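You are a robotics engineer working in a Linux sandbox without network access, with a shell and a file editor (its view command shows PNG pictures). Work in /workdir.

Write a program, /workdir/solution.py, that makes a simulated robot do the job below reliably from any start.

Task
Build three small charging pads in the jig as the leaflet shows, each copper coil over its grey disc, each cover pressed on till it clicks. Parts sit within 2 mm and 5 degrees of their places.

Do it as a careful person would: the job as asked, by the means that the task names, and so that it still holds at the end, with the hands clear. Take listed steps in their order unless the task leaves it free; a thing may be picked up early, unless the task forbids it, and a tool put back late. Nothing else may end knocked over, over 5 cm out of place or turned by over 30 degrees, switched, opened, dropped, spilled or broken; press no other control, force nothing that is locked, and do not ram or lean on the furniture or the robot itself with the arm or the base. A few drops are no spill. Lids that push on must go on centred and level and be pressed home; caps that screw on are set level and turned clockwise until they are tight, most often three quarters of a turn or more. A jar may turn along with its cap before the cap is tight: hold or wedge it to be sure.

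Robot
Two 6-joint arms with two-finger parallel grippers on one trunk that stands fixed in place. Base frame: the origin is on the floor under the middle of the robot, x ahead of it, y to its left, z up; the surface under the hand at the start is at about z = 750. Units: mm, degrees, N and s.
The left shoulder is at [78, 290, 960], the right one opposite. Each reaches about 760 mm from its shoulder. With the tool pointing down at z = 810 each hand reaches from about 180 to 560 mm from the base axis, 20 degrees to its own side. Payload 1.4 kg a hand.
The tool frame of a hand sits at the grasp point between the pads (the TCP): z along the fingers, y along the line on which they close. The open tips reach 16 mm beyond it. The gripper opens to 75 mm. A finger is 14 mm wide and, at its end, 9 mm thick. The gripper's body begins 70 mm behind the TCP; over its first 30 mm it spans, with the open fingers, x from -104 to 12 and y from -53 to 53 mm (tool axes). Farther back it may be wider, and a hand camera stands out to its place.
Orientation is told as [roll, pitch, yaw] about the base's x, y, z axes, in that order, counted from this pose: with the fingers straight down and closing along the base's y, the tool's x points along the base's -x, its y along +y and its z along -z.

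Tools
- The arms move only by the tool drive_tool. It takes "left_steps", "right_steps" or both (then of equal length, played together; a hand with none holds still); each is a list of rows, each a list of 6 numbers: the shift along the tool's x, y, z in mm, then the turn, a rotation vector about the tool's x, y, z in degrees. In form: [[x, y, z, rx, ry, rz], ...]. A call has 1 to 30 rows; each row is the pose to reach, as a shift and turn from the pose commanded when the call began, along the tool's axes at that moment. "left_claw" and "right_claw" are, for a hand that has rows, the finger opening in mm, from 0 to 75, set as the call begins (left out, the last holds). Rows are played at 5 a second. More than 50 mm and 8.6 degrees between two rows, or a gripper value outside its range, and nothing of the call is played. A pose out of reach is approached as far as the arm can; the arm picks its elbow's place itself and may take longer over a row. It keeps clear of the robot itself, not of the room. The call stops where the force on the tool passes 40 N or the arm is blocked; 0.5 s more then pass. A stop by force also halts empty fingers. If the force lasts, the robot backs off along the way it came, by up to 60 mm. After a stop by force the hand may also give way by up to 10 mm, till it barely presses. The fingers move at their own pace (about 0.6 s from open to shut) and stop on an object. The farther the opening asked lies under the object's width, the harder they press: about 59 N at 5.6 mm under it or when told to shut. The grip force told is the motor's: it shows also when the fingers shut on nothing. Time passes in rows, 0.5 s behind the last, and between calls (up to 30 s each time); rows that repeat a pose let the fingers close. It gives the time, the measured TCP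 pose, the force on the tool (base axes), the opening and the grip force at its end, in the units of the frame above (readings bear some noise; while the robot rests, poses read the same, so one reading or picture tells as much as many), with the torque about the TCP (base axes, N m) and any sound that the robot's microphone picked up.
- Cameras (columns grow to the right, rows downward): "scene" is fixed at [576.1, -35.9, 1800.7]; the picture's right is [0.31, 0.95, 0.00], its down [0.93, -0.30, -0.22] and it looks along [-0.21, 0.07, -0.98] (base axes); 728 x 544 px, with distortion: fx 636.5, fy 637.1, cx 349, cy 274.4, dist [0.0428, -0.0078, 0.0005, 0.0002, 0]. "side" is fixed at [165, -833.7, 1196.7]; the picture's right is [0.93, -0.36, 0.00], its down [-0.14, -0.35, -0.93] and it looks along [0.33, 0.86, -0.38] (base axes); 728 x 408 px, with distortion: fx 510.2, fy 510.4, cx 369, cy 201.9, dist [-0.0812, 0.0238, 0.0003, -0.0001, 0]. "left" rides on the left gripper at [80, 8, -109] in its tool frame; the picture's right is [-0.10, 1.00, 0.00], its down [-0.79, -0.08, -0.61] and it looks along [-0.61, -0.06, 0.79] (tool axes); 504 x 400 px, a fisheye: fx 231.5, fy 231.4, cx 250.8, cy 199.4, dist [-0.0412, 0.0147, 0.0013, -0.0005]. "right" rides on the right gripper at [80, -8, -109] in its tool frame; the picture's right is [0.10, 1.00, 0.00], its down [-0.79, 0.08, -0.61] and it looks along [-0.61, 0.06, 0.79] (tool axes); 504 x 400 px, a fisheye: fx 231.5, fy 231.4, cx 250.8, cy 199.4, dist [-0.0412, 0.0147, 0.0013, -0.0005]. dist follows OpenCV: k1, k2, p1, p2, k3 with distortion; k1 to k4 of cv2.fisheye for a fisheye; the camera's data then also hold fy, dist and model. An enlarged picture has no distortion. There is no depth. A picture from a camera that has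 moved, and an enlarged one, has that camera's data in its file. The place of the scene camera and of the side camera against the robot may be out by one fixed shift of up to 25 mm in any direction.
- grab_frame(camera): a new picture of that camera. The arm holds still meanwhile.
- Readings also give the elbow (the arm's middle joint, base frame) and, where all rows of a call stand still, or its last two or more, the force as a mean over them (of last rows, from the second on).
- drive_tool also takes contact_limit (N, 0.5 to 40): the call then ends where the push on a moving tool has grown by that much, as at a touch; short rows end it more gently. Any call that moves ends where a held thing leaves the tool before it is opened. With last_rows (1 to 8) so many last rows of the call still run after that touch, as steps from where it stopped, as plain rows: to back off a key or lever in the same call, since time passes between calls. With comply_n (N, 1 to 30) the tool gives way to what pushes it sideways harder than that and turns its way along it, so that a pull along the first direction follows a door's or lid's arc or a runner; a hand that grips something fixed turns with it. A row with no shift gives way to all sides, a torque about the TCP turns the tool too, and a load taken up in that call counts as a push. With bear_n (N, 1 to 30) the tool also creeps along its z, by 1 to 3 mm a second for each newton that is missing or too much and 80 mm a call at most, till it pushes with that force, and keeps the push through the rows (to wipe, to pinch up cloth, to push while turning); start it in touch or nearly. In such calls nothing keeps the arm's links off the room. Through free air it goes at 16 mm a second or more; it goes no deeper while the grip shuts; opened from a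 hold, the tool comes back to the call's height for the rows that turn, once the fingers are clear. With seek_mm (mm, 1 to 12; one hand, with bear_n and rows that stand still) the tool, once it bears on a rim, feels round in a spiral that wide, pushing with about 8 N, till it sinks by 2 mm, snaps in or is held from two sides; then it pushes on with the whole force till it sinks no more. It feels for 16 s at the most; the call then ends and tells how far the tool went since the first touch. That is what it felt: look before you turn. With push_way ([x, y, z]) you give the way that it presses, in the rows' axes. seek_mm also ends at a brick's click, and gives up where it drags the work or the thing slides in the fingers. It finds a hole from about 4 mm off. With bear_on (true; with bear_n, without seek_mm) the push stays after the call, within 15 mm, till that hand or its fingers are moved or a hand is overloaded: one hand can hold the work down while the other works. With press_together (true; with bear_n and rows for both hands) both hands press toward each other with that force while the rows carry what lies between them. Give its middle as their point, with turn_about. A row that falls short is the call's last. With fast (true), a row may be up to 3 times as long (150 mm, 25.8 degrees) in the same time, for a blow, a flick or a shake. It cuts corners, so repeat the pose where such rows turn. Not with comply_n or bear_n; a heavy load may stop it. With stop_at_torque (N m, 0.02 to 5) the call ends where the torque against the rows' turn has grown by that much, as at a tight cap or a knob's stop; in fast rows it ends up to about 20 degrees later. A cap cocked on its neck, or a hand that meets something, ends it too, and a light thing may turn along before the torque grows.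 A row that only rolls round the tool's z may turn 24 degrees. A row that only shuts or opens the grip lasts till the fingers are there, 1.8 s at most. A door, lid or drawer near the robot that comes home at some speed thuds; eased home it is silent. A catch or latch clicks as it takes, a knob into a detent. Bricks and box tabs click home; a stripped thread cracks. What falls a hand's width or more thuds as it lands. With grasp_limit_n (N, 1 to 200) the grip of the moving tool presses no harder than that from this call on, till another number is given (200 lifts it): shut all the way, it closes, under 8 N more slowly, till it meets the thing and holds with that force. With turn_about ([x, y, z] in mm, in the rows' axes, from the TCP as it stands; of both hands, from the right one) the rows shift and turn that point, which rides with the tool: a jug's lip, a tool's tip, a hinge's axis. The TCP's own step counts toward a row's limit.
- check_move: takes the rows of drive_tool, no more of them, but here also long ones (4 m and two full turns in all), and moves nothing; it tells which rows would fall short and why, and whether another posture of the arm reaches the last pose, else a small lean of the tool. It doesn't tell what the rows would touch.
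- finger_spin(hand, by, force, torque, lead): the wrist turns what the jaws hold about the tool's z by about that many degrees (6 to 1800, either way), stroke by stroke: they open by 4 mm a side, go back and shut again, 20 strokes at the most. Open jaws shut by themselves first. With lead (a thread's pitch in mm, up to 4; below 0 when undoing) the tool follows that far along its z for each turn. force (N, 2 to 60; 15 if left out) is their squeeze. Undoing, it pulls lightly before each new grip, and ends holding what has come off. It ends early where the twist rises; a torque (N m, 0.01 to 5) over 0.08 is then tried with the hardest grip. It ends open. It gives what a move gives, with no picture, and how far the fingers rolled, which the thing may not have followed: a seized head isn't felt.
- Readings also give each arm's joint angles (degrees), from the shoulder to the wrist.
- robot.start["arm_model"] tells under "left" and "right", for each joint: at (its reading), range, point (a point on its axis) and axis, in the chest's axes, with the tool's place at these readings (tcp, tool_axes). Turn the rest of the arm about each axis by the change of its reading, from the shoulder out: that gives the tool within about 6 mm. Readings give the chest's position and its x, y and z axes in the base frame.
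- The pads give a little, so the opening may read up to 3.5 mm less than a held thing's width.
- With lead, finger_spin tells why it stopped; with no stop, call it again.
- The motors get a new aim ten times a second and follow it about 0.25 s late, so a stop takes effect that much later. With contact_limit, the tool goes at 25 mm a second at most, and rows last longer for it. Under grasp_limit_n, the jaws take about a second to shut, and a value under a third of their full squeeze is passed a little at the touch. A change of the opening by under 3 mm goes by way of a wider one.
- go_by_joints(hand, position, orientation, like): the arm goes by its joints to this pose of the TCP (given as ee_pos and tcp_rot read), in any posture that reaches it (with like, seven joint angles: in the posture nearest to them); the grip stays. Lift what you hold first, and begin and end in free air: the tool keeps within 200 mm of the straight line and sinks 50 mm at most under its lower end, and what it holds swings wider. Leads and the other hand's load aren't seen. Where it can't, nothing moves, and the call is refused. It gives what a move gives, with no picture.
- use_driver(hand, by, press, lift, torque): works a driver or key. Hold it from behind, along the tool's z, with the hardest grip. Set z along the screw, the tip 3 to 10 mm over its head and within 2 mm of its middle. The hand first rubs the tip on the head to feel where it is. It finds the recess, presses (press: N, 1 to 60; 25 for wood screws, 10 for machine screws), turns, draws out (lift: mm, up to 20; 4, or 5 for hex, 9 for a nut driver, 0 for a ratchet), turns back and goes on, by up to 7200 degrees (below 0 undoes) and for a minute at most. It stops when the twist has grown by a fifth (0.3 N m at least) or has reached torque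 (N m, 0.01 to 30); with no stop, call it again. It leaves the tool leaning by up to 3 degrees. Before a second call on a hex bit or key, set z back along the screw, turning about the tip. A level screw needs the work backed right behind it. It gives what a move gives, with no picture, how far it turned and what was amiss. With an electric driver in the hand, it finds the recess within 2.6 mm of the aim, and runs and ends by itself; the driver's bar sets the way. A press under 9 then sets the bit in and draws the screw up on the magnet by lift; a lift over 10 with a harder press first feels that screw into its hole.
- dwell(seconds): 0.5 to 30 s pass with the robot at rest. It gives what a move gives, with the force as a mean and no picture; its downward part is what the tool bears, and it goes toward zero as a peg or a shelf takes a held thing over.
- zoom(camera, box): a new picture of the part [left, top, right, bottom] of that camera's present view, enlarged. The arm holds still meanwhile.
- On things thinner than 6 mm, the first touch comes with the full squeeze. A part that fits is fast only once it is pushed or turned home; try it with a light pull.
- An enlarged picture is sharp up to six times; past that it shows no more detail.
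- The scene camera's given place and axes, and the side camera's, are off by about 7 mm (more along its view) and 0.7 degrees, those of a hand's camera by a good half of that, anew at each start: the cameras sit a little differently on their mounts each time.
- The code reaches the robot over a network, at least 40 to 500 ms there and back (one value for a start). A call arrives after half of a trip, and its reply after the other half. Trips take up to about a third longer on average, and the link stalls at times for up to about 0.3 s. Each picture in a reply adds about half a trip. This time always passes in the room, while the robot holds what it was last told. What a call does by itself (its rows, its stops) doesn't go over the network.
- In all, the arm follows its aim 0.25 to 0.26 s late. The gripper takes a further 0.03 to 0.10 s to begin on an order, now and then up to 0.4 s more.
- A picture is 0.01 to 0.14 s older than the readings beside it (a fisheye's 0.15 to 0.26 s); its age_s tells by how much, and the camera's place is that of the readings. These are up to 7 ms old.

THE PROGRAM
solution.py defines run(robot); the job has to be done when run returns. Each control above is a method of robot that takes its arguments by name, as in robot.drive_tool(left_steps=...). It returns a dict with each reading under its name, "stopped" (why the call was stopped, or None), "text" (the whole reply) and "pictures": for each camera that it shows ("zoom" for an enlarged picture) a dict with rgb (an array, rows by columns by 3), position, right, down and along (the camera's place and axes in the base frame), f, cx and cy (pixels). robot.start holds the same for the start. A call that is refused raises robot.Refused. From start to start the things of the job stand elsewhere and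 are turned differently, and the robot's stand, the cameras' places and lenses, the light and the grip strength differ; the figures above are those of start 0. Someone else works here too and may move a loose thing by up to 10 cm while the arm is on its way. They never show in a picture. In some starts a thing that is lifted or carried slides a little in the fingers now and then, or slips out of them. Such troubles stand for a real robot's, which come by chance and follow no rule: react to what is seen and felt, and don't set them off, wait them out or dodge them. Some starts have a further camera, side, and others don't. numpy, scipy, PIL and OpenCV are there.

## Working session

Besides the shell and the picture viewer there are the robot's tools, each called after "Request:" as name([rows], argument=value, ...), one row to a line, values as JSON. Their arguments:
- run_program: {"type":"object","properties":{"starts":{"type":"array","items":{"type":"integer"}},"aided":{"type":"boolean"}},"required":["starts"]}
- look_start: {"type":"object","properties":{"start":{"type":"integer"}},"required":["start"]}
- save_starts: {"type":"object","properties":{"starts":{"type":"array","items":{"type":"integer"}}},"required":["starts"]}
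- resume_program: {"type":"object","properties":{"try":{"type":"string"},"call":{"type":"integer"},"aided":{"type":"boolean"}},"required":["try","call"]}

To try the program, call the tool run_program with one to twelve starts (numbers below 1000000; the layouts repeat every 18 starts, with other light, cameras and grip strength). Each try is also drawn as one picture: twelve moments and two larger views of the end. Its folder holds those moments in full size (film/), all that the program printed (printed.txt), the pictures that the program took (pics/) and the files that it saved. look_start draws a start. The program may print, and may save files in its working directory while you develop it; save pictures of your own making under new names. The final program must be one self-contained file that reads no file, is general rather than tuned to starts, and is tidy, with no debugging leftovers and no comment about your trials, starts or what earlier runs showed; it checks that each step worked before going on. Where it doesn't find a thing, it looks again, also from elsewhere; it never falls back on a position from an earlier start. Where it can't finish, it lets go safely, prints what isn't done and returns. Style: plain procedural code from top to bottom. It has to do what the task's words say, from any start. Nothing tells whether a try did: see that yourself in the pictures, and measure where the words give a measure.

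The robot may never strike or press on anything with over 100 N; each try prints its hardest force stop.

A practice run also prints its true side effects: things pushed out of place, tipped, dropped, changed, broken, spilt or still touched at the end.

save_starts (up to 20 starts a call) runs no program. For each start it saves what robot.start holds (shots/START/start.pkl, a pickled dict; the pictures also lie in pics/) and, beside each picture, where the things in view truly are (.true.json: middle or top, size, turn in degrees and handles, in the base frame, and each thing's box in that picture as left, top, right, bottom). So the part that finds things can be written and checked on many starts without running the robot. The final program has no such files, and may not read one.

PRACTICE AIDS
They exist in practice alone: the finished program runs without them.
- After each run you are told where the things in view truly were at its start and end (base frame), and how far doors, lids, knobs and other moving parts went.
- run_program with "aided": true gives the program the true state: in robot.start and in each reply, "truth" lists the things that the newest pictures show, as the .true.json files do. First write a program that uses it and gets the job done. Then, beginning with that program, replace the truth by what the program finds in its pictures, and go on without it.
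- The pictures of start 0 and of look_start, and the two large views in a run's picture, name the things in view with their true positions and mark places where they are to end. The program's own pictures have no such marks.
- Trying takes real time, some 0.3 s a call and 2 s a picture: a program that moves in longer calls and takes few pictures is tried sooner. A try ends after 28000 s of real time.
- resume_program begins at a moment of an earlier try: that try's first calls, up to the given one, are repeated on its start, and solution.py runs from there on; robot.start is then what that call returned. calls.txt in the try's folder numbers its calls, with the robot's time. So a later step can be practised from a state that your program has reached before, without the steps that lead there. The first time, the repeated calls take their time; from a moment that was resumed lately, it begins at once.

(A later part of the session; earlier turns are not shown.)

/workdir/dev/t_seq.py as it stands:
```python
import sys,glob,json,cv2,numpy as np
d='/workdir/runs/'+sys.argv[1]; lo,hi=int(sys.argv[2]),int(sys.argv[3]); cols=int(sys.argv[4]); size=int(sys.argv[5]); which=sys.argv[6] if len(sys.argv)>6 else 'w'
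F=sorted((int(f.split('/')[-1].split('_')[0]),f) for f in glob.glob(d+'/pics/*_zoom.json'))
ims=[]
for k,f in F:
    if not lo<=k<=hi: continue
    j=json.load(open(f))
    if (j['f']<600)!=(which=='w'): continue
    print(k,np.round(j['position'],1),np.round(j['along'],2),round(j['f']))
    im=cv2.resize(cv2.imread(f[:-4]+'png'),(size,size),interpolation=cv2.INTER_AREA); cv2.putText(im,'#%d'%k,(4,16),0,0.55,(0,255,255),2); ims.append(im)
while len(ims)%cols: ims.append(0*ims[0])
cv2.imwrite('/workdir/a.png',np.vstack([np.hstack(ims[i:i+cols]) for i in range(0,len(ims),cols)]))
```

View /workdir/a1.png

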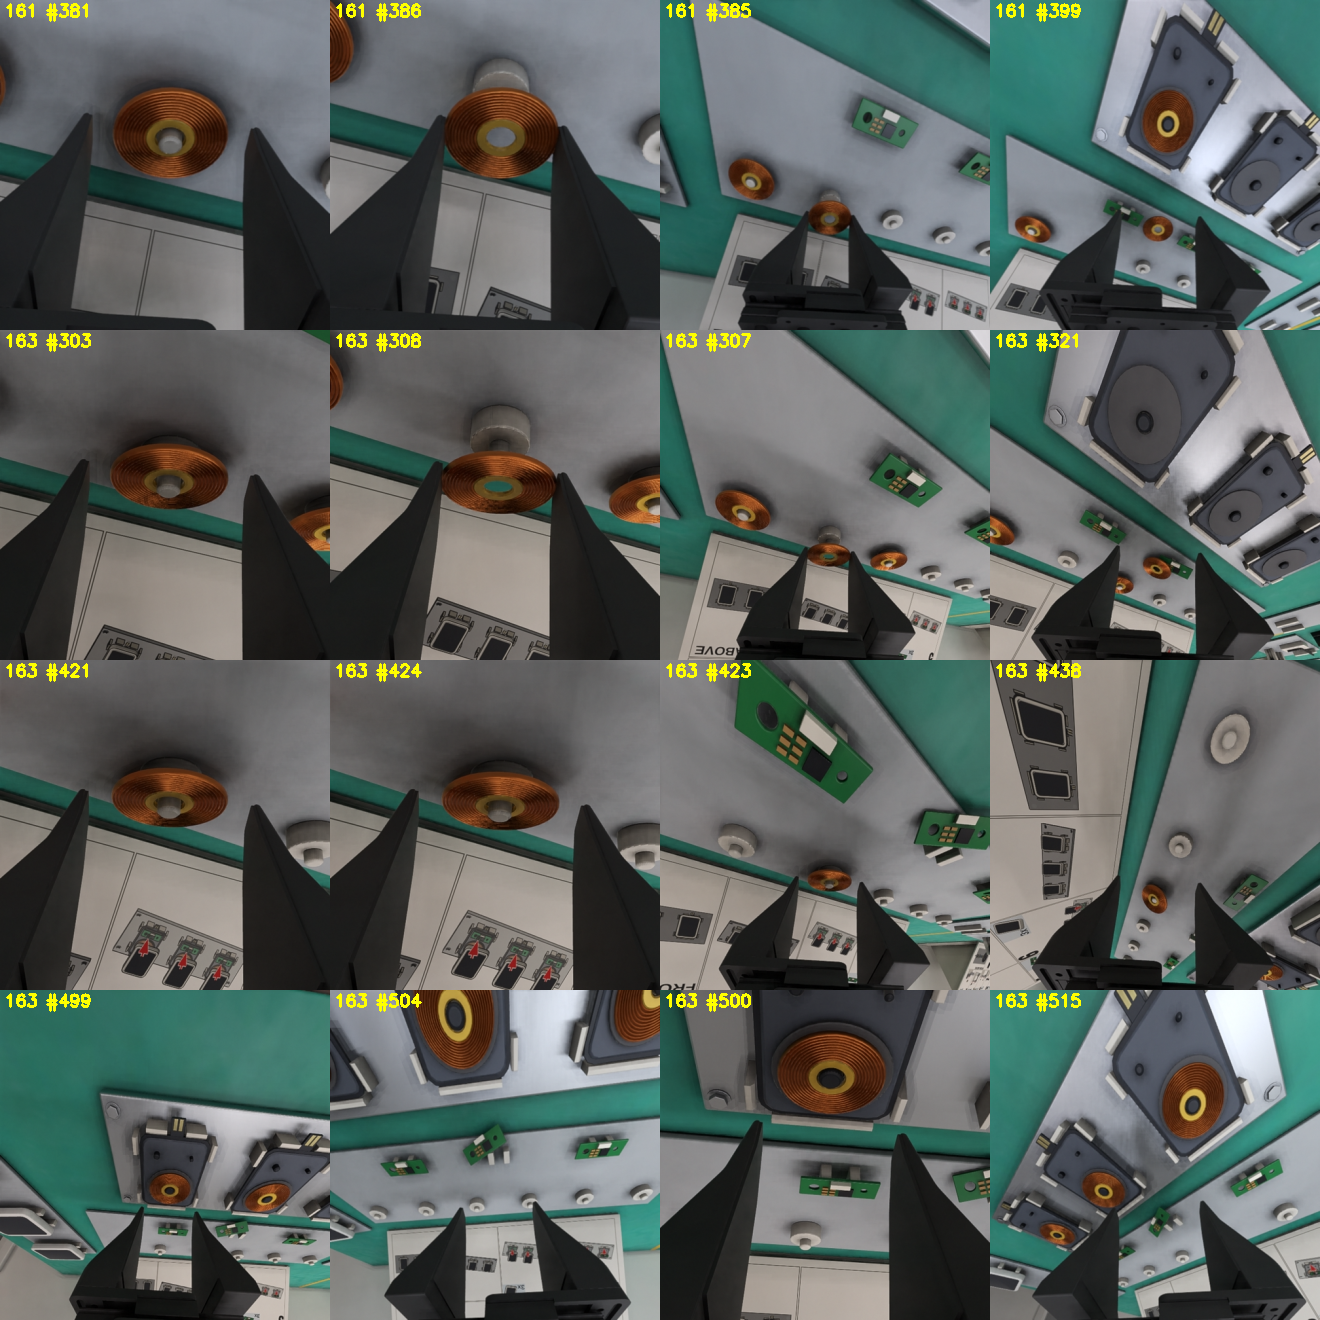

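```bash
cd /workdir && python dev/t_seq.py 040_start163 305 430 6 220 w | wc -l && cp a.png a2.png; sed -n 1,620p solution.py
```

```text
33
"""Builds three charging pads in the jig: shells, ferrite discs, coils, circuit boards, then covers.

The scene camera gives a map of the table. The hand cameras match edge models of the things against their
pictures, which tells where the hand truly is and how a part sits in it. Units are mm, degrees and N.
"""
import itertools
import time

import cv2
import numpy as np

# ---------------------------------------------------------------- poses

UP = np.array([0.0, 0.0, 1.0])
POINTING_DOWN = np.diag([-1.0, 1.0, -1.0])


def pose(p=(0, 0, 0), R=None):
    T = np.eye(4)
    T[:3, 3] = p
    if R is not None:
        T[:3, :3] = R
    return T


def turn(v):
    """Rotation matrix of a rotation vector in degrees."""
    return cv2.Rodrigues(np.radians(np.asarray(v, float)))[0]


def turn_vector(R):
    return np.degrees(cv2.Rodrigues(np.ascontiguousarray(R))[0].ravel())


def flat(x, y, z, yaw=0):
    return pose((x, y, z), turn((0, 0, yaw)))


def inv(T):
    return pose(-T[:3, :3].T @ T[:3, 3], T[:3, :3].T)


def apply(T, P):
    return np.asarray(P, float) @ T[:3, :3].T + T[:3, 3]


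def gap(A, B):
    """Shift and turn from pose A to pose B, in the axes both are given in."""
    return np.concatenate([B[:3, 3] - A[:3, 3], turn_vector(B[:3, :3] @ A[:3, :3].T)])


def nudged(T, d):
    return pose(T[:3, 3] + d[:3], turn(d[3:]) @ T[:3, :3])


def raised(T, height):
    return pose(T[:3, 3] + height * UP, T[:3, :3])


def yaw_of(T):
    return np.degrees(np.arctan2(T[1, 0], T[0, 0]))


def tilt_of(T):
    return np.degrees(np.arccos(np.clip(T[2, 2], -1, 1)))


def tilted(T, tilts):
    """The pose T and copies of it tipped all round by each of the angles tilts."""
    ways = [(tilt, a) for tilt in tilts for a in np.radians(range(0, 360, 90 if tilt < 15 else 45))]
    return [T] + [nudged(T, tilt * np.array([0, 0, 0, np.cos(a), np.sin(a), 0])) for tilt, a in ways]


def tool_axes(angles):
    """The tool's axes for the robot's [roll, pitch, yaw]."""
    roll, pitch, yaw = angles
    return turn((0, 0, yaw)) @ turn((0, pitch, 0)) @ turn((roll, 0, 0)) @ POINTING_DOWN


def tool_angles(T):
    R = T[:3, :3] @ POINTING_DOWN
    return np.degrees([np.arctan2(R[2, 1], R[2, 2]), -np.arcsin(R[2, 0]), np.arctan2(R[1, 0], R[0, 0])])


# ---------------------------------------------------------------- edge models

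ANY, DARK, LIGHT, REDDER = (0, 0, 0), (-1, -1, -1), (1, 1, 1), (1, 0, 0)


def ring(r, z, x=0.0, y=0.0, n=32):
    a = np.arange(n) * 2 * np.pi / n
    return np.c_[x + r * np.cos(a), y + r * np.sin(a), np.full(n, z)]


def rounded(hx, hy, r, z, n=3):
    out = []
    for k, (sx, sy) in enumerate(((1, 1), (-1, 1), (-1, -1), (1, -1))):
        a = (k + np.arange(n + 1) / n) * np.pi / 2
        out.append(np.c_[sx * (hx - r) + r * np.cos(a), sy * (hy - r) + r * np.sin(a), np.full(n + 1, z)])
    return np.vstack(out)


def square(x0, x1, y0, y1, z):
    y0, y1 = sorted((y0, y1))
    return np.array([[x0, y0, z], [x1, y0, z], [x1, y1, z], [x0, y1, z]], float)


def solid(*rings, weight=1.0, tone=ANY, foot=True, holes=()):
    """A convex body through stacked rings of equally many corners, with upright holes (x, y, radius).

    tone is the colour it is expected to have over its background; foot tells whether its lowest edge shows.
    """
    V = np.array(rings)
    n = V.shape[1]
    side = np.cross(np.roll(V[1:], -1, 1) - V[:-1], V[1:] - np.roll(V[:-1], -1, 1))
    side /= np.linalg.norm(side, axis=2, keepdims=True)
    up = np.tile(UP, (1, n, 1))
    faces = np.concatenate([-up, side, up])
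    around = np.concatenate([V, np.roll(V, -1, 1), faces[:-1], faces[1:]], 2)[0 if foot else 1:]
    upright = np.concatenate([V[:-1], V[1:], side, np.roll(side, 1, 1)], 2)
    planes = np.r_[np.c_[side.reshape(-1, 3), (side * V[:-1]).sum(2).ravel()],
                   [[0, 0, -1, -V[0, 0, 2]], [0, 0, 1, V[-1, 0, 2]]]]
    mid = V.mean((0, 1))
    return dict(edges=np.r_[around.reshape(-1, 12), upright.reshape(-1, 12)], planes=planes, weight=weight,
                tone=tone, ball=np.r_[mid, np.linalg.norm(V - mid, axis=2).max()], holes=holes)


def bore(x, y, r, z):
    """The two rims of a hole through a plate of thickness z."""
    edges = []
    for height, face in ((0, -UP), (z, UP)):
        loop = ring(r, height, x, y, 20)
        inward = np.cross(UP, np.roll(loop, -1, 0) - loop)
        edges.append(np.c_[loop, np.roll(loop, -1, 0), inward / np.linalg.norm(inward[0]), np.tile(face, (20, 1))])
    return dict(edges=np.vstack(edges), weight=1.0, tone=ANY)


def plate(*rings, holes, **looks):
    return [solid(*rings, holes=holes, **looks)] + [bore(*hole, rings[-1][0, 2]) for hole in holes]


def block(x0, x1, y0, y1, z0, z1, **looks):
    return solid(square(x0, x1, y0, y1, z0), square(x0, x1, y0, y1, z1), **looks)


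def post(r, z0, z1, chamfer, x, y, **looks):
    return solid(ring(r, z0, x, y, 16), ring(r, z1 - 1, x, y, 16), ring(r - chamfer, z1, x, y, 16), **looks)


def mark(loop, tone=ANY):
    """An outline on a top face."""
    out = 0.001 * np.cross(np.roll(loop, -1, 0) - loop, UP)
    return dict(edges=np.c_[loop, np.roll(loop, -1, 0), out + UP, out - UP], weight=1.0, tone=tone)


def contour(points, outward):
    """A dark silhouette line of a finger as the hand's camera sees it."""
    P = np.array(points, float)
    facing, out = np.tile([0.6, 0, -0.8], (len(P) - 1, 1)), 0.001 * np.array(outward)
    return dict(edges=np.c_[P[:-1], P[1:], out + facing, out - facing], weight=1.0, tone=DARK)


def model(pieces, step=1.5, unseen=()):
    """Points along the pieces' edges, with direction, both face normals, weight and tone.

    unseen are boxes that the fingers must keep clear of but the pictures are not matched to.
    """
    E = np.vstack([p['edges'] for p in pieces])
    W = np.concatenate([np.full(len(p['edges']), p['weight']) for p in pieces])
    tone = np.vstack([np.tile(p['tone'], (len(p['edges']), 1)) for p in pieces])
    D = E[:, 3:6] - E[:, :3]
    L = np.linalg.norm(D, axis=1)
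    n = np.maximum(1, np.round(L / step).astype(int))
    k = np.repeat(np.arange(len(E)), n)
    t = np.concatenate([(np.arange(i) + 0.5) / i for i in n])
    solids = [p for p in pieces if 'planes' in p]
    return dict(P=E[k, :3] + t[:, None] * D[k], D=(D / L[:, None])[k], N1=E[k, 6:9], N2=E[k, 9:12],
                W=(W * np.minimum(1, L / step))[k], tone=tone[k],
                solids=solids, balls=np.array([p['ball'] for p in solids]).reshape(-1, 4),
                bulk=[p['planes'] for p in solids + [block(*box) for box in unseen]])


# ---------------------------------------------------------------- the things
# A part's frame lies in the middle of its underside, with x along a pad's length and the tab at -x.
# A tray's frame lies at the height on which its parts rest.

TABLE, RESTING = 750.0, 766.0
FLOOR, POST_X, PINS_X, PEGS_X = 3.9, 10.45, -24.55, 30.1
NESTS = (100, 0, -100)
ROUND, SMALL = ('disc', 'coil'), ('disc', 'coil', 'board')
FINGERTIP = np.array([[7.0, 0, 17.2], [-4.9, 0, 17.2]])


def wall(sides, chamfers):
    sides = np.array(sides, float)
    return solid(square(*sides, -9.9), square(*sides, 3.1), square(*sides + 1.35 * np.array(chamfers), 4.7))


def nest(y):
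    pieces = [block(-35.6, 35.6, y - 20.7, y + 20.7, -9.9, 0), wall((39.35, 43.4, y - 22, y + 22), (1, 0, 0, 0))]
    for s in (1, -1):
        pieces.append(wall((-43.4, -39.35, y + 7 * s, y + 22 * s), (0, -1, 0, 0)))
        pieces += [wall((x, x + 14, y + 28.45 * s, y + 32.4 * s), (0, 0, s, 0)) for x in (-36, 22)]
    return pieces


def peg(y):
    return [post(4.05, 0, 6.1, 1, PEGS_X, y, foot=False),
            solid(ring(10.95, -10.4, PEGS_X, y, 16), ring(10.95, 0, PEGS_X, y, 16), weight=0.4)]


def rack(rails):
    return model([mark(square(-140, 140, -52.6, 52.6, -10.9), REDDER)], 2,
                 [(-140, 140, -52.6, 52.6, -16, -11)] + [(*rail, -11, 0) for rail in rails])


def washer(profile, hole):
    return plate(*(ring(r, z, n=48) for r, z in profile), holes=[(0, 0, hole)])


def finger_bulk(s):
    rings = [square(x, 7.8, 0, s * t, z) for x, t, z in ((-52, 27, -66), (-24, 7.5, -10), (-5, 2.5, 16))]
    return [solid(rings[0], rings[1], weight=0), solid(rings[1], rings[2], weight=0)]


def finger_outline(s):
    return [contour([(7, 0, 16), (-4.9, 0, 15.6), (-24, 0, -10), (-31.8, 0, -25)], (0, -s, 0)),
            contour([(7, 0, 16), (7, 1.2 * s, 16)], (0.6, 0, 0.8)),
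            contour([(7.8, 3.1 * s, 13), (7.8, 7.5 * s, -12), (7.8, 14.9 * s, -30)], (0, s, 0))]


BARE_BOARD = plate(*(square(-8.35, 8.35, -21.95, 21.95, z) for z in (0, 1.4)), holes=[(0, 14.05, 2), (0, -14.05, 3)])
MODELS = {
    'jig': model([mark(square(-55.5, 55.05, -154.35, 154.35, -9.9), REDDER)] + sum(map(nest, NESTS), []), 2,
                 [(-55, 55, -154, 154, -18, -12)]),
    'peg board': model([mark(square(-64.8, 64.8, -224.85, 224.85, -10.4), REDDER)]
                       + sum(map(peg, range(-190, 191, 76)), []), 2,
                       [(-65, 65, -225, 225, -16, -11)] + [(-54, -41, y - 12, y + 12, -11, 0) for y in NESTS]),
    'shell rack': rack([(x - 20, x + 20, y - 3.5, y + 3.5) for x in (-100, 0, 100) for y in (-22.5, 22.5)]),
    'cover rack': rack([(x + s - 3, x + s + 3, -47, 47) for x in (-100, 0, 100) for s in (-13, 13)]),
    'shell': model([solid(rounded(38.9, 28.05, 9, 0), rounded(38.9, 28.05, 9, 2.55), tone=DARK),
                    mark(rounded(36.5, 25.55, 6.75, 3), LIGHT), block(-50.85, -38.9, -4.95, 4.95, 0, 2.6, tone=DARK),
                    mark(square(-50.4, -42.9, 0.75, 3.1, 2.63), LIGHT),
                    mark(square(-50.4, -42.9, -3.1, -0.75, 2.63), LIGHT),
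                    post(4.35, FLOOR, 9.9, 0.95, POST_X, 0, tone=DARK),
                    post(1.4, FLOOR, 9.35, 1, PINS_X, 14, tone=DARK),
                    post(2.4, FLOOR, 9.35, 1, PINS_X, -14, tone=DARK)]),
    'disc': model(washer([(21.93, 0), (22.57, 0.46), (22.57, 1.55), (21.93, 2.01)], 5.35)),
    'coil': model(washer([(19.62, 0), (20.03, 0.87), (19.62, 1.73)], 5.1) + [mark(ring(8.6, 1.76, n=24), LIGHT)]),
    'board': model(BARE_BOARD + [block(-8.1, -3.9, -5.5, 5.5, 1.43, 4.3, tone=REDDER),
                                 block(-2, 6, 0, 8, 1.43, 2.8, tone=DARK)], 1),
    'overturned board': model(BARE_BOARD + [block(3.9, 8.1, -5.5, 5.5, -2.9, -0.03, weight=0.3)], 1),
    'cover': model([solid(rounded(39.1, 27.9, 8.8, 0), rounded(39.1, 27.9, 8.8, 8.4), rounded(38.85, 27.65, 8.55, 9.8)),
                    mark(rounded(34.05, 23, 4.85, 9.83), DARK)]),
}
FINGER_BULKS = {s: model(finger_bulk(s), 50) for s in (1, -1)}
PALM = model([block(-104, 12, -53, 53, -100, -65, weight=0)], 50)
FINGER_OUTLINES = {s: model(finger_outline(s), 1) for s in (1, -1)}

# What each fixture looks like, and the parts it is stocked with.
STOCK = [
    ('peg board', [('disc', flat(PEGS_X, y, 0)) for y in (190, 114, 38)]
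     + [('coil', flat(PEGS_X, y, 0)) for y in (-190, -114, -38)] + [('board', flat(-47.4, y, 0)) for y in NESTS]),
    ('jig', []),
    ('cover rack', [('cover', flat(x, 0, 0, 90)) for x in (-100, 0, 100)]),
    ('shell rack', [('shell', flat(x, 0, 0, 90)) for x in (-100, 0, 100)]),
]


# ---------------------------------------------------------------- matching models to pictures
# A body is a dict with a model, its pose T and sigma, how far T may be off (0 where it is fixed).

def cam_pose(pic):
    R = np.array([pic['right'], pic['down'], pic['along']], float).T
    return pose(pic['position'], turn(turn_vector(R)))


def pixels(pic, Q):
    """Pixels of points given in the camera's frame."""
    z = np.maximum(Q[..., 2], 1.0)
    return np.stack([pic['cx'] + pic['f'] * Q[..., 0] / z, pic['cy'] + pic['f'] * Q[..., 1] / z], -1)


def sample(img, U):
    U = np.asarray(U, np.float32)
    return cv2.remap(img, U[..., 0].copy(), U[..., 1].copy(), cv2.INTER_LINEAR, borderMode=cv2.BORDER_REPLICATE)


def without_windings(img):
    """The picture with its copper evened out, so that no winding passes for a coil's rim."""
    copper = np.float32(img[..., 0] - img[..., 1] > 0.2 * img[..., 0] + 4)
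    copper = cv2.erode(cv2.dilate(copper, np.ones((5, 5))), np.ones((7, 7)))
    share = cv2.GaussianBlur(copper, (0, 0), 3)[..., None] + 1e-6
    even = cv2.GaussianBlur(img * copper[..., None], (0, 0), 3) / share
    return np.where(copper[..., None], even, img)


def slopes(pic):
    if 'slopes' not in pic:
        img = cv2.GaussianBlur(np.sqrt(without_windings(pic['rgb'].astype(np.float32)) + 10) * 20, (0, 0), 0.8)
        pic['slopes'] = cv2.Scharr(img, -1, 1, 0) / 32, cv2.Scharr(img, -1, 0, 1) / 32
    return pic['slopes']


def hidden(body, eye, P):
    """Which points P lie behind the body's solids as seen from eye."""
    m, back = body['model'], inv(body['T'])
    P, eye = apply(back, P), apply(back, eye)
    V = eye - P
    V /= np.linalg.norm(V, axis=1, keepdims=True)
    to_ball = m['balls'][:, None, :3] - P
    along, radius = (to_ball * V).sum(2), m['balls'][:, 3:]
    passes = (along > -radius) & ((to_ball ** 2).sum(2) - along ** 2 < radius ** 2)
    out = np.zeros(len(P), bool)
    for k in np.flatnonzero(passes.any(1)):
        near, planes = passes[k], m['solids'][k]['planes']
        rate = V[near] @ planes[:, :3].T
        t = (planes[:, 3] - 0.02 - P[near] @ planes[:, :3].T) / np.where(np.abs(rate) < 1e-9, 1e-9, rate)
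        ends = np.array([np.where(rate <= -1e-9, t, 0.1).max(1).clip(0.1), np.where(rate > -1e-9, t, 1e9).min(1)])
        blocked = ends[0] < ends[1]
        for x, y, r in m['solids'][k]['holes']:
            blocked &= np.linalg.norm(P[near, :2] + ends[..., None] * V[near, :2] - (x, y), axis=2).max(0) > r
        out[near] |= blocked
    return out


def outline(pic, C, body, others):
    """The body's edge points that show from camera pose C: places, pixels, outward normals, weights, tones."""
    m = body['model']
    B = inv(C) @ body['T']
    V = inv(B)[:3, 3] - m['P']
    V /= np.linalg.norm(V, axis=1, keepdims=True)
    f1, f2 = (V * m['N1']).sum(1), (V * m['N2']).sum(1)
    crease = (m['N1'] * m['N2']).sum(1) < 0.8
    Q = apply(B, m['P'])
    U = pixels(pic, Q)
    keep = ((f1 * f2 < 0) | (crease & (f1 > 0.08) & (f2 > 0.08))) & (Q[:, 2] > 20) & (m['W'] > 0)
    keep &= (U > 3).all(1) & (U < np.array(pic['rgb'].shape[1::-1]) - 4).all(1) & (Q[:, 2] < pic['f'] * 1.1)
    i = np.flatnonzero(keep)
    P = apply(body['T'], m['P'])
    for other in others:
        if len(i):
            i = i[~hidden(other, C[:3, 3], P[i])]
    T = pixels(pic, Q[i] + 0.1 * m['D'][i] @ B[:3, :3].T) - U[i]
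    size = np.linalg.norm(T, axis=1) + 1e-9
    N = np.c_[-T[:, 1], T[:, 0]] / size[:, None]
    rim = (f1 * f2 < 0)[i, None]
    N1, N2 = m['N1'][i], m['N2'][i]
    drop = np.round(N1[:, 2:] - N2[:, 2:])
    out = np.where(rim, N1 + N2, (N2 - N1) * np.where(drop < 0, -1, 1))
    N[((pixels(pic, Q[i] + 0.1 * out @ B[:3, :3].T) - U[i]) * N).sum(1) < 0] *= -1
    return P[i], U[i], N, m['W'][i] * np.minimum(1, size * 10 / 3), np.where(rim, m['tone'][i], np.abs(drop))


def edge_peaks(pic, U, N, tone, reach, keep=4):
    """Offsets along the normals N of the strongest picture edges near U, and their strengths (0 to 1)."""
    s = np.arange(-reach, reach + 1, dtype=np.float32)
    T = np.c_[N[:, 1], -N[:, 0]]
    X = U[:, None] + s[None, :, None] * N[:, None]
    gx, gy = (sum(sample(g, X + k * T[:, None]) for k in (-1.5, 0, 1.5)) / 3 for g in slopes(pic))
    across = gx * N[:, None, :1] + gy * N[:, None, 1:]
    g = np.sqrt((across ** 2).mean(2))
    wrong = (across * tone[:, None]).sum(2)[:, 1:-1] > 0
    skew = np.sqrt(((gx * T[:, None, :1] + gy * T[:, None, 1:]) ** 2).mean(2))
    a, b, c = g[:, :-2], g[:, 1:-1], g[:, 2:]
    clear = np.maximum(b - 1.5 * skew[:, 1:-1] - 0.5, 0)
    power = np.where((b > a) & (b >= c) & ~wrong, clear / (clear + 4), 0)
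    at = s[1:-1] + 0.5 * (a - c) / np.minimum(a - 2 * b + c, -1e-6) * (power > 0)
    best = np.argsort(-power * np.exp(-0.3 * (s[1:-1] / reach) ** 2), 1)[:, :keep]
    return np.take_along_axis(at, best, 1), np.take_along_axis(power, best, 1)


def fit(pics, C, cam_sigma, bodies, widths, guess=None, hiders=()):
    """Moves the camera pose C and copies of the bodies till their edges lie on the picture's edges.

    A body marked held rides with the camera, and one may bring its own pics. Returns the camera pose and the
    copies, each with seen (how much edge is in view), match (0 to 1) and left (the sigma that remains).
    """
    start, bodies, C0 = bodies, [dict(b, seen=0.0, match=0.0, left=b['sigma']) for b in bodies], C
    sigma = np.concatenate([cam_sigma] + [b['sigma'] for b in bodies]).astype(float)
    free = np.flatnonzero(sigma > 0)
    x, left = np.zeros(len(sigma)), np.zeros(len(sigma))
    if guess:
        bodies = [dict(b, T=other['T']) for b, other in zip(bodies, guess)]
        x[6:] = np.concatenate([gap(a['T'], b['T']) for a, b in zip(start, bodies)]) * (sigma[6:] > 0)
    for width in widths:
        rows = []
        for k, b, view in [(k, b, view) for k, b in enumerate(bodies) for view in b.get('pics', pics)]:
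            P, U, N, weight, tone = outline(view, C, b, [*bodies, *hiders])
            if len(P):
                Q = apply(inv(C), P)
                G = np.c_[N, -(N * Q[:, :2]).sum(1) / Q[:, 2]] * (view['f'] / Q[:, 2:]) @ C[:3, :3].T
                J = np.zeros((len(P), len(sigma)))
                J[:, 6 + 6 * k:12 + 6 * k] = np.c_[G, np.radians(np.cross(P - b['T'][:3, 3], G))]
                if not b.get('held'):
                    J[:, :6] = -np.c_[G, np.radians(np.cross(P - C[:3, 3], G))]
                at, power = edge_peaks(view, U, N, tone, int(2.5 * width + 2))
                rows.append((J[:, free], at, power, weight, np.full(len(P), k)))
        if not rows:
            break
        J, at, power, weight, owner = (np.concatenate(r) for r in zip(*rows))
        d = np.zeros(len(free))
        for w in np.geomspace(width, max(0.8, width / 2), 6):
            pull = power * np.exp(-0.5 * ((at - (J @ d)[:, None]) / w) ** 2)
            trust = weight * pull.sum(1) / (pull.sum(1) + 0.3) / (3 * w * w)
            aim = (pull * at).sum(1) / (pull.sum(1) + 1e-9)
            H = (J.T * trust) @ J + np.diag(sigma[free] ** -2.0)
            d = np.linalg.solve(H, J.T @ (trust * aim) - x[free] / sigma[free] ** 2)
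        x[free] += d
        left[free] = np.sqrt(np.diag(np.linalg.inv(H)))
        C = nudged(C0, x[:6])
        hit = (power * np.exp(-0.5 * ((at - (J @ d)[:, None]) / 1.2) ** 2)).max(1)
        for k, b in enumerate(bodies):
            own = slice(6 + 6 * k, 12 + 6 * k)
            b['T'] = (C @ inv(C0) if b.get('held') else np.eye(4)) @ nudged(start[k]['T'], x[own])
            b['left'] = left[own].copy()
            b['seen'] = weight[owner == k].sum()
            b['match'] = (weight * hit)[owner == k].sum() / (b['seen'] + 1e-9)
    return C, bodies


def overall_match(bodies):
    bodies = [b for b in bodies if not b.get('held')]
    return sum(b['match'] * b['seen'] for b in bodies) / (sum(b['seen'] for b in bodies) + 10)


def edge_maps(pic, cell):
    """Edge strength on a grid of cell pixels: 16 directions in which the picture darkens, then 8 of either sign."""
    if ('maps', cell) not in pic:
        gx, gy = (g @ np.float32([0.7, 0.15, 0.15]) for g in slopes(pic))
        size = np.hypot(gx, gy) + 1e-6
        g = np.maximum(size - 1, 0)
        g /= g + 5
        maps = []
        for a in np.arange(16) * np.pi / 8:
            along = np.maximum(-(gx * np.float32(np.cos(a)) + gy * np.float32(np.sin(a))) / size, 0)
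            maps.append(cv2.dilate(g * along ** 12, np.ones((cell + 1, cell + 1), np.uint8)))
        maps += [np.maximum(maps[k], maps[k + 8]) for k in range(8)]
        maps = np.array([cv2.GaussianBlur(m, (0, 0), 0.5 * cell)[::cell, ::cell] for m in maps])
        pic['maps', cell] = maps - maps.mean((1, 2), keepdims=True)
    return pic['maps', cell]


def probes(pic, C, bodies, others, count):
    """An even choice of the edge points that show, and the edge map that belongs to each."""
    P, _, N, W, tone = (np.concatenate(r) for r in zip(*(outline(pic, C, b, others) for b in bodies)))
    if len(P) == 0:
        return P, np.zeros(0, int)
    pick = np.unique(np.searchsorted(np.cumsum(W), np.linspace(0, W.sum() * 0.999, count)))
    bins = np.round(np.arctan2(N[:, 1], N[:, 0]) * 8 / np.pi).astype(int)
    return P[pick], np.where(tone[:, 0] == 0, 16 + bins % 8, (bins + 8 * (tone[:, 0] < 0)) % 16)[pick]


def best_shifts(pic, cell, U, bins, reach):
    """Shifts in pixels, up to reach, at which the points U fall on edges, as (score, shift)."""
    maps = edge_maps(pic, cell)
    ru, rv = np.ceil(np.array(reach) / cell).astype(int)
    score = np.zeros((2 * rv + 1, 2 * ru + 1), np.float32)
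    for k, (u, v) in zip(bins, np.round(U / cell).astype(int) - (ru, rv)):
        patch = maps[k, max(v, 0):max(v + 2 * rv + 1, 0), max(u, 0):max(u + 2 * ru + 1, 0)]
        score[max(-v, 0):, max(-u, 0):][:patch.shape[0], :patch.shape[1]] += patch
    top = (score == cv2.dilate(score, np.ones((3, 3), np.uint8))) & (score > max(0.55 * score.max(), 0))
    return [(score[v, u] / len(U), np.array([u - ru, v - rv]) * cell) for v, u in zip(*np.nonzero(top))]


def distinct(found, apart, count):
    """The best few of (score, place, value) whose places differ."""
    kept = []
    for item in sorted(found, key=lambda f: -f[0]):
        if len(kept) < count and all(np.abs(item[1] - other[1]).sum() > apart for other in kept):
            kept.append(item)
    return [value for _, _, value in kept]


def likely_cameras(pic, C, bodies, degrees, count=3):
    """Camera poses within about so many degrees of C from which the bodies' edges fall on the picture's."""
    P, bins = probes(pic, C, [b for b in bodies if not b.get('held')], bodies, 350)
    if len(P) < 10:
        return []
    mid = P[np.argsort(np.linalg.norm(P - C[:3, 3], axis=1))[:len(P) * 2 // 3]].mean(0)
    ray = mid - C[:3, 3]
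    reach = np.radians(degrees) * pic['f'] * 1.2
    steps = np.linspace(-1, 1, 3 if degrees < 9 else 5) * degrees
    found = []
    for roll, closer in itertools.product(0.5 * steps, 0.008 * steps):
        K = nudged(C, np.r_[closer * ray, roll * ray / np.linalg.norm(ray)])
        for score, shift in best_shifts(pic, 4, pixels(pic, apply(inv(K), P)), bins, (reach, reach)):
            found.append((score, shift, (K, shift)))
    out = []
    for K, shift in distinct(found, 5, count):
        q = apply(inv(K), mid)
        way = K[:3, :2] @ shift * q[2] / pic['f']
        swing = np.cross(mid + way - K[:3, 3], mid - K[:3, 3]) / (q @ q)
        out.append(nudged(K, np.r_[-0.5 * way, 0.5 * np.degrees(swing)]))
    return out


def refit(pics, C, body, hiders, starts=(), reach=0, allowed=None, count=5, level=UP):
    """Fits of one body, best first: from where it is taken to be and from places around the poses starts.

    These places lie up to reach away, across the direction level. Poses seen edge-on or not allowed are left out.
    """
    def sound(T):
        ray = C[:3, 3] - T[:3, 3]
        return ray @ T[:3, 2] > 0.22 * np.linalg.norm(ray) and (not allowed or allowed(T))

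    pic, found = pics[0], []
    for T in starts:
        moved, q = dict(body, T=T), apply(inv(C), T[:3, 3])
        P, bins = probes(pic, C, [moved], hiders + [moved], 150)
        if len(P) > 20:
            for score, shift in best_shifts(pic, 2, pixels(pic, apply(inv(C), P)), bins, [reach * pic['f'] / q[2]] * 2):
                ray = C[:3, :3] @ (q + np.r_[shift * q[2] / pic['f'], 0])
                place = pose(C[:3, 3] + ray * ((T[:3, 3] - C[:3, 3]) @ level) / (ray @ level), T[:3, :3])
                if sound(place):
                    found.append((score, np.r_[place[:3, 3], 12 * T[:3, :2].ravel()], place))
    fits = [fit(pics, C, np.zeros(6), [dict(body, T=T)], (6, 4, 2.5, 1.5, 1, 1), hiders=hiders)[1][0]
            for T in [body['T']] + distinct(found, 3, count)]
    for b in fits:
        b['score'] = b['match'] * b['seen'] / (b['seen'] + 10) + 0.03 * (b is fits[0])
    return sorted((b for b in fits if sound(b['T'])), key=lambda b: -b['score'])


# ---------------------------------------------------------------- the view from above

AREA_X, AREA_Y, SCALE = (190, 750), (-540, 540), 1.5
TRAY_SIGMA, PART_SIGMA = (2, 2, 0, 0, 0, 0.4), (2, 2, 0, 0, 0, 1.0)
STRAY_SIGMA, SEATED_SIGMA = (3, 3, 3, 6, 6, 4.0), (0.6, 0.6, 0.3, 0.4, 0.4, 1.0)


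def overhead(robot):
    """One straight-down picture of the work area, put together from enlarged views of the scene camera."""
    scene = robot.start['pictures']['scene']
    eye, size = np.array(scene['position'], float), np.array(scene['rgb'].shape[1::-1])
    top = dict(position=eye, right=(0, 1, 0), down=(1, 0, 0), along=(0, 0, -1), f=SCALE * (eye[2] - RESTING),
               cx=SCALE * (eye[1] - AREA_Y[0]), cy=SCALE * (eye[0] - AREA_X[0]))
    x, y = np.meshgrid(np.arange(*AREA_X, 1 / SCALE), np.arange(*AREA_Y, 1 / SCALE), indexing='ij')
    P = np.stack([x, y, np.full_like(x, RESTING)], -1)
    total, weight = np.zeros(P.shape, np.float32), np.full(x.shape + (1,), 1e-6, np.float32)
    for strip in np.array_split(P[::20, ::20], 2, 0):
        for patch in np.array_split(strip, 3, 1):
            U = pixels(scene, apply(inv(cam_pose(scene)), patch.reshape(-1, 3)))
            half = np.minimum((np.ptp(U, axis=0) + 24) / size, 1).max() * size / 2
            mid = np.clip((U.min(0) + U.max(0)) / 2, half, size - half)
            pic = robot.zoom(camera='scene', box=np.r_[mid - half, mid + half].tolist())['pictures']['zoom']
            U = pixels(pic, apply(inv(cam_pose(pic)), P))
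            inside = np.minimum(U, np.array(pic['rgb'].shape[1::-1]) - 1 - U).min(2, keepdims=True).clip(0) ** 3
            total += sample(pic['rgb'], U) * inside
            weight += inside
    return dict(top, rgb=(total / weight).astype(np.uint8))


def likely_poses(top, C, stock, yaws, count, z=RESTING):
    """Where on the table a group of (kind, pose in the group) may lie, best first."""
    x, found = np.mean(AREA_X), []
    for y, yaw in itertools.product((-300, 0, 300), yaws):
        bodies = [dict(model=MODELS[kind], T=flat(x, y, z, yaw) @ T) for kind, T in stock]
        P, bins = probes(top, C, bodies, bodies, 60 + 60 * min(len(stock), 4))
        reach = np.array([170, np.ptp(AREA_X) / 2]) * SCALE
        for score, shift in best_shifts(top, 3, pixels(top, apply(inv(C), P)), bins, reach):
            way = C[:3, :2] @ shift * (C[2, 3] - z) / top['f']
            found.append((score, way + (x, y, 0), flat(*(way + (x, y, z)), yaw)))
    return distinct(found, 12, count)


def find_fixture(top, C, kind, stock, known):
    """The best fit of a fixture and its parts, away from the known bodies: the camera's pose and the new bodies."""
    group = [(kind, np.eye(4))] + stock
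    yaws = np.arange(-20, 21, 2) if 'rack' in kind else np.arange(-9, 10, 1.5)
    fits = []
    places = [T for T in likely_poses(top, C, group, yaws, 8)
              if all(np.linalg.norm((b['T'] - T)[:2, 3]) > 60 for b in known)]
    for T in places[:3]:
        bodies = [dict(kind=k, model=MODELS[k], T=T @ slot, sigma=np.zeros(6)) for k, slot in group]
        K, bodies = fit([top], C, (10, 10, 2 if known else 20, 0, 0, 2), bodies, (6, 4, 3, 2, 1))
        level = raised(C, K[2, 3] - C[2, 3])
        fits.append((level, [dict(b, T=level @ inv(K) @ b['T']) for b in bodies]))
    return max(fits, key=lambda f: overall_match(f[1]), default=(C, []))


def colours(pic, C, T, P):
    """The colours that the picture shows at the points P of a thing at T."""
    return np.log(sample(pic['rgb'], pixels(pic, apply(inv(C) @ T, P))[None])[0] + 25.0)


def inner_colours(pic, C, kind, T):
    return colours(pic, C, T, MODELS[kind]['P'][::3] * (0.72, 0.72, 1))


def likeness(pic, C, part, T):
    """How well the colours within the part's outline at T suit those it had on its tray, from 0 to 1."""
    change = np.median(np.abs(inner_colours(pic, C, part['kind'], T) - part['colours']), axis=0).max()
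    return np.exp(-(change / 0.6) ** 2)


def is_overturned(part):
    return part['model'] is not MODELS[part['kind']]


def shows_its_side(pic, C, part):
    """Whether the picture suits the side that a board is taken to show: its back is plain and its face is not."""
    shades = colours(pic, C, part['T'], list(itertools.product(range(-5, 6), range(-8, 9), [1.4])))
    plain = np.ptp(np.percentile(shades, (8, 92), axis=0), axis=0).max() < 0.3
    return part['kind'] != 'board' or plain == is_overturned(part)


def refit_part(pics, C, part, *search):
    """Fits of a loose part as refit gives them; those of a board with either side up."""
    sides = [part['kind']] + ['overturned board'] * (part['kind'] == 'board')
    fits = [b for side in sides for b in refit(pics, C, dict(part, model=MODELS[side]), *search)]
    return sorted((b for b in fits if shows_its_side(pics[0], C, b)), key=lambda b: -b['score'])


def from_above(top, first, C, part, allowed, reach):
    """Places at any turn, within reach of where the part last was, that show its shape and colour, best first.

    Except on its tray's own places, the picture there must differ from the first one.
    """
    yaws, tilts = ([0], [25, 42]) if part['kind'] in ROUND else (range(0, 360, 8), [])
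    starts = [S for yaw in yaws for S in tilted(flat(*part['T'][:2, 3], TABLE + 12, yaw), tilts)]
```

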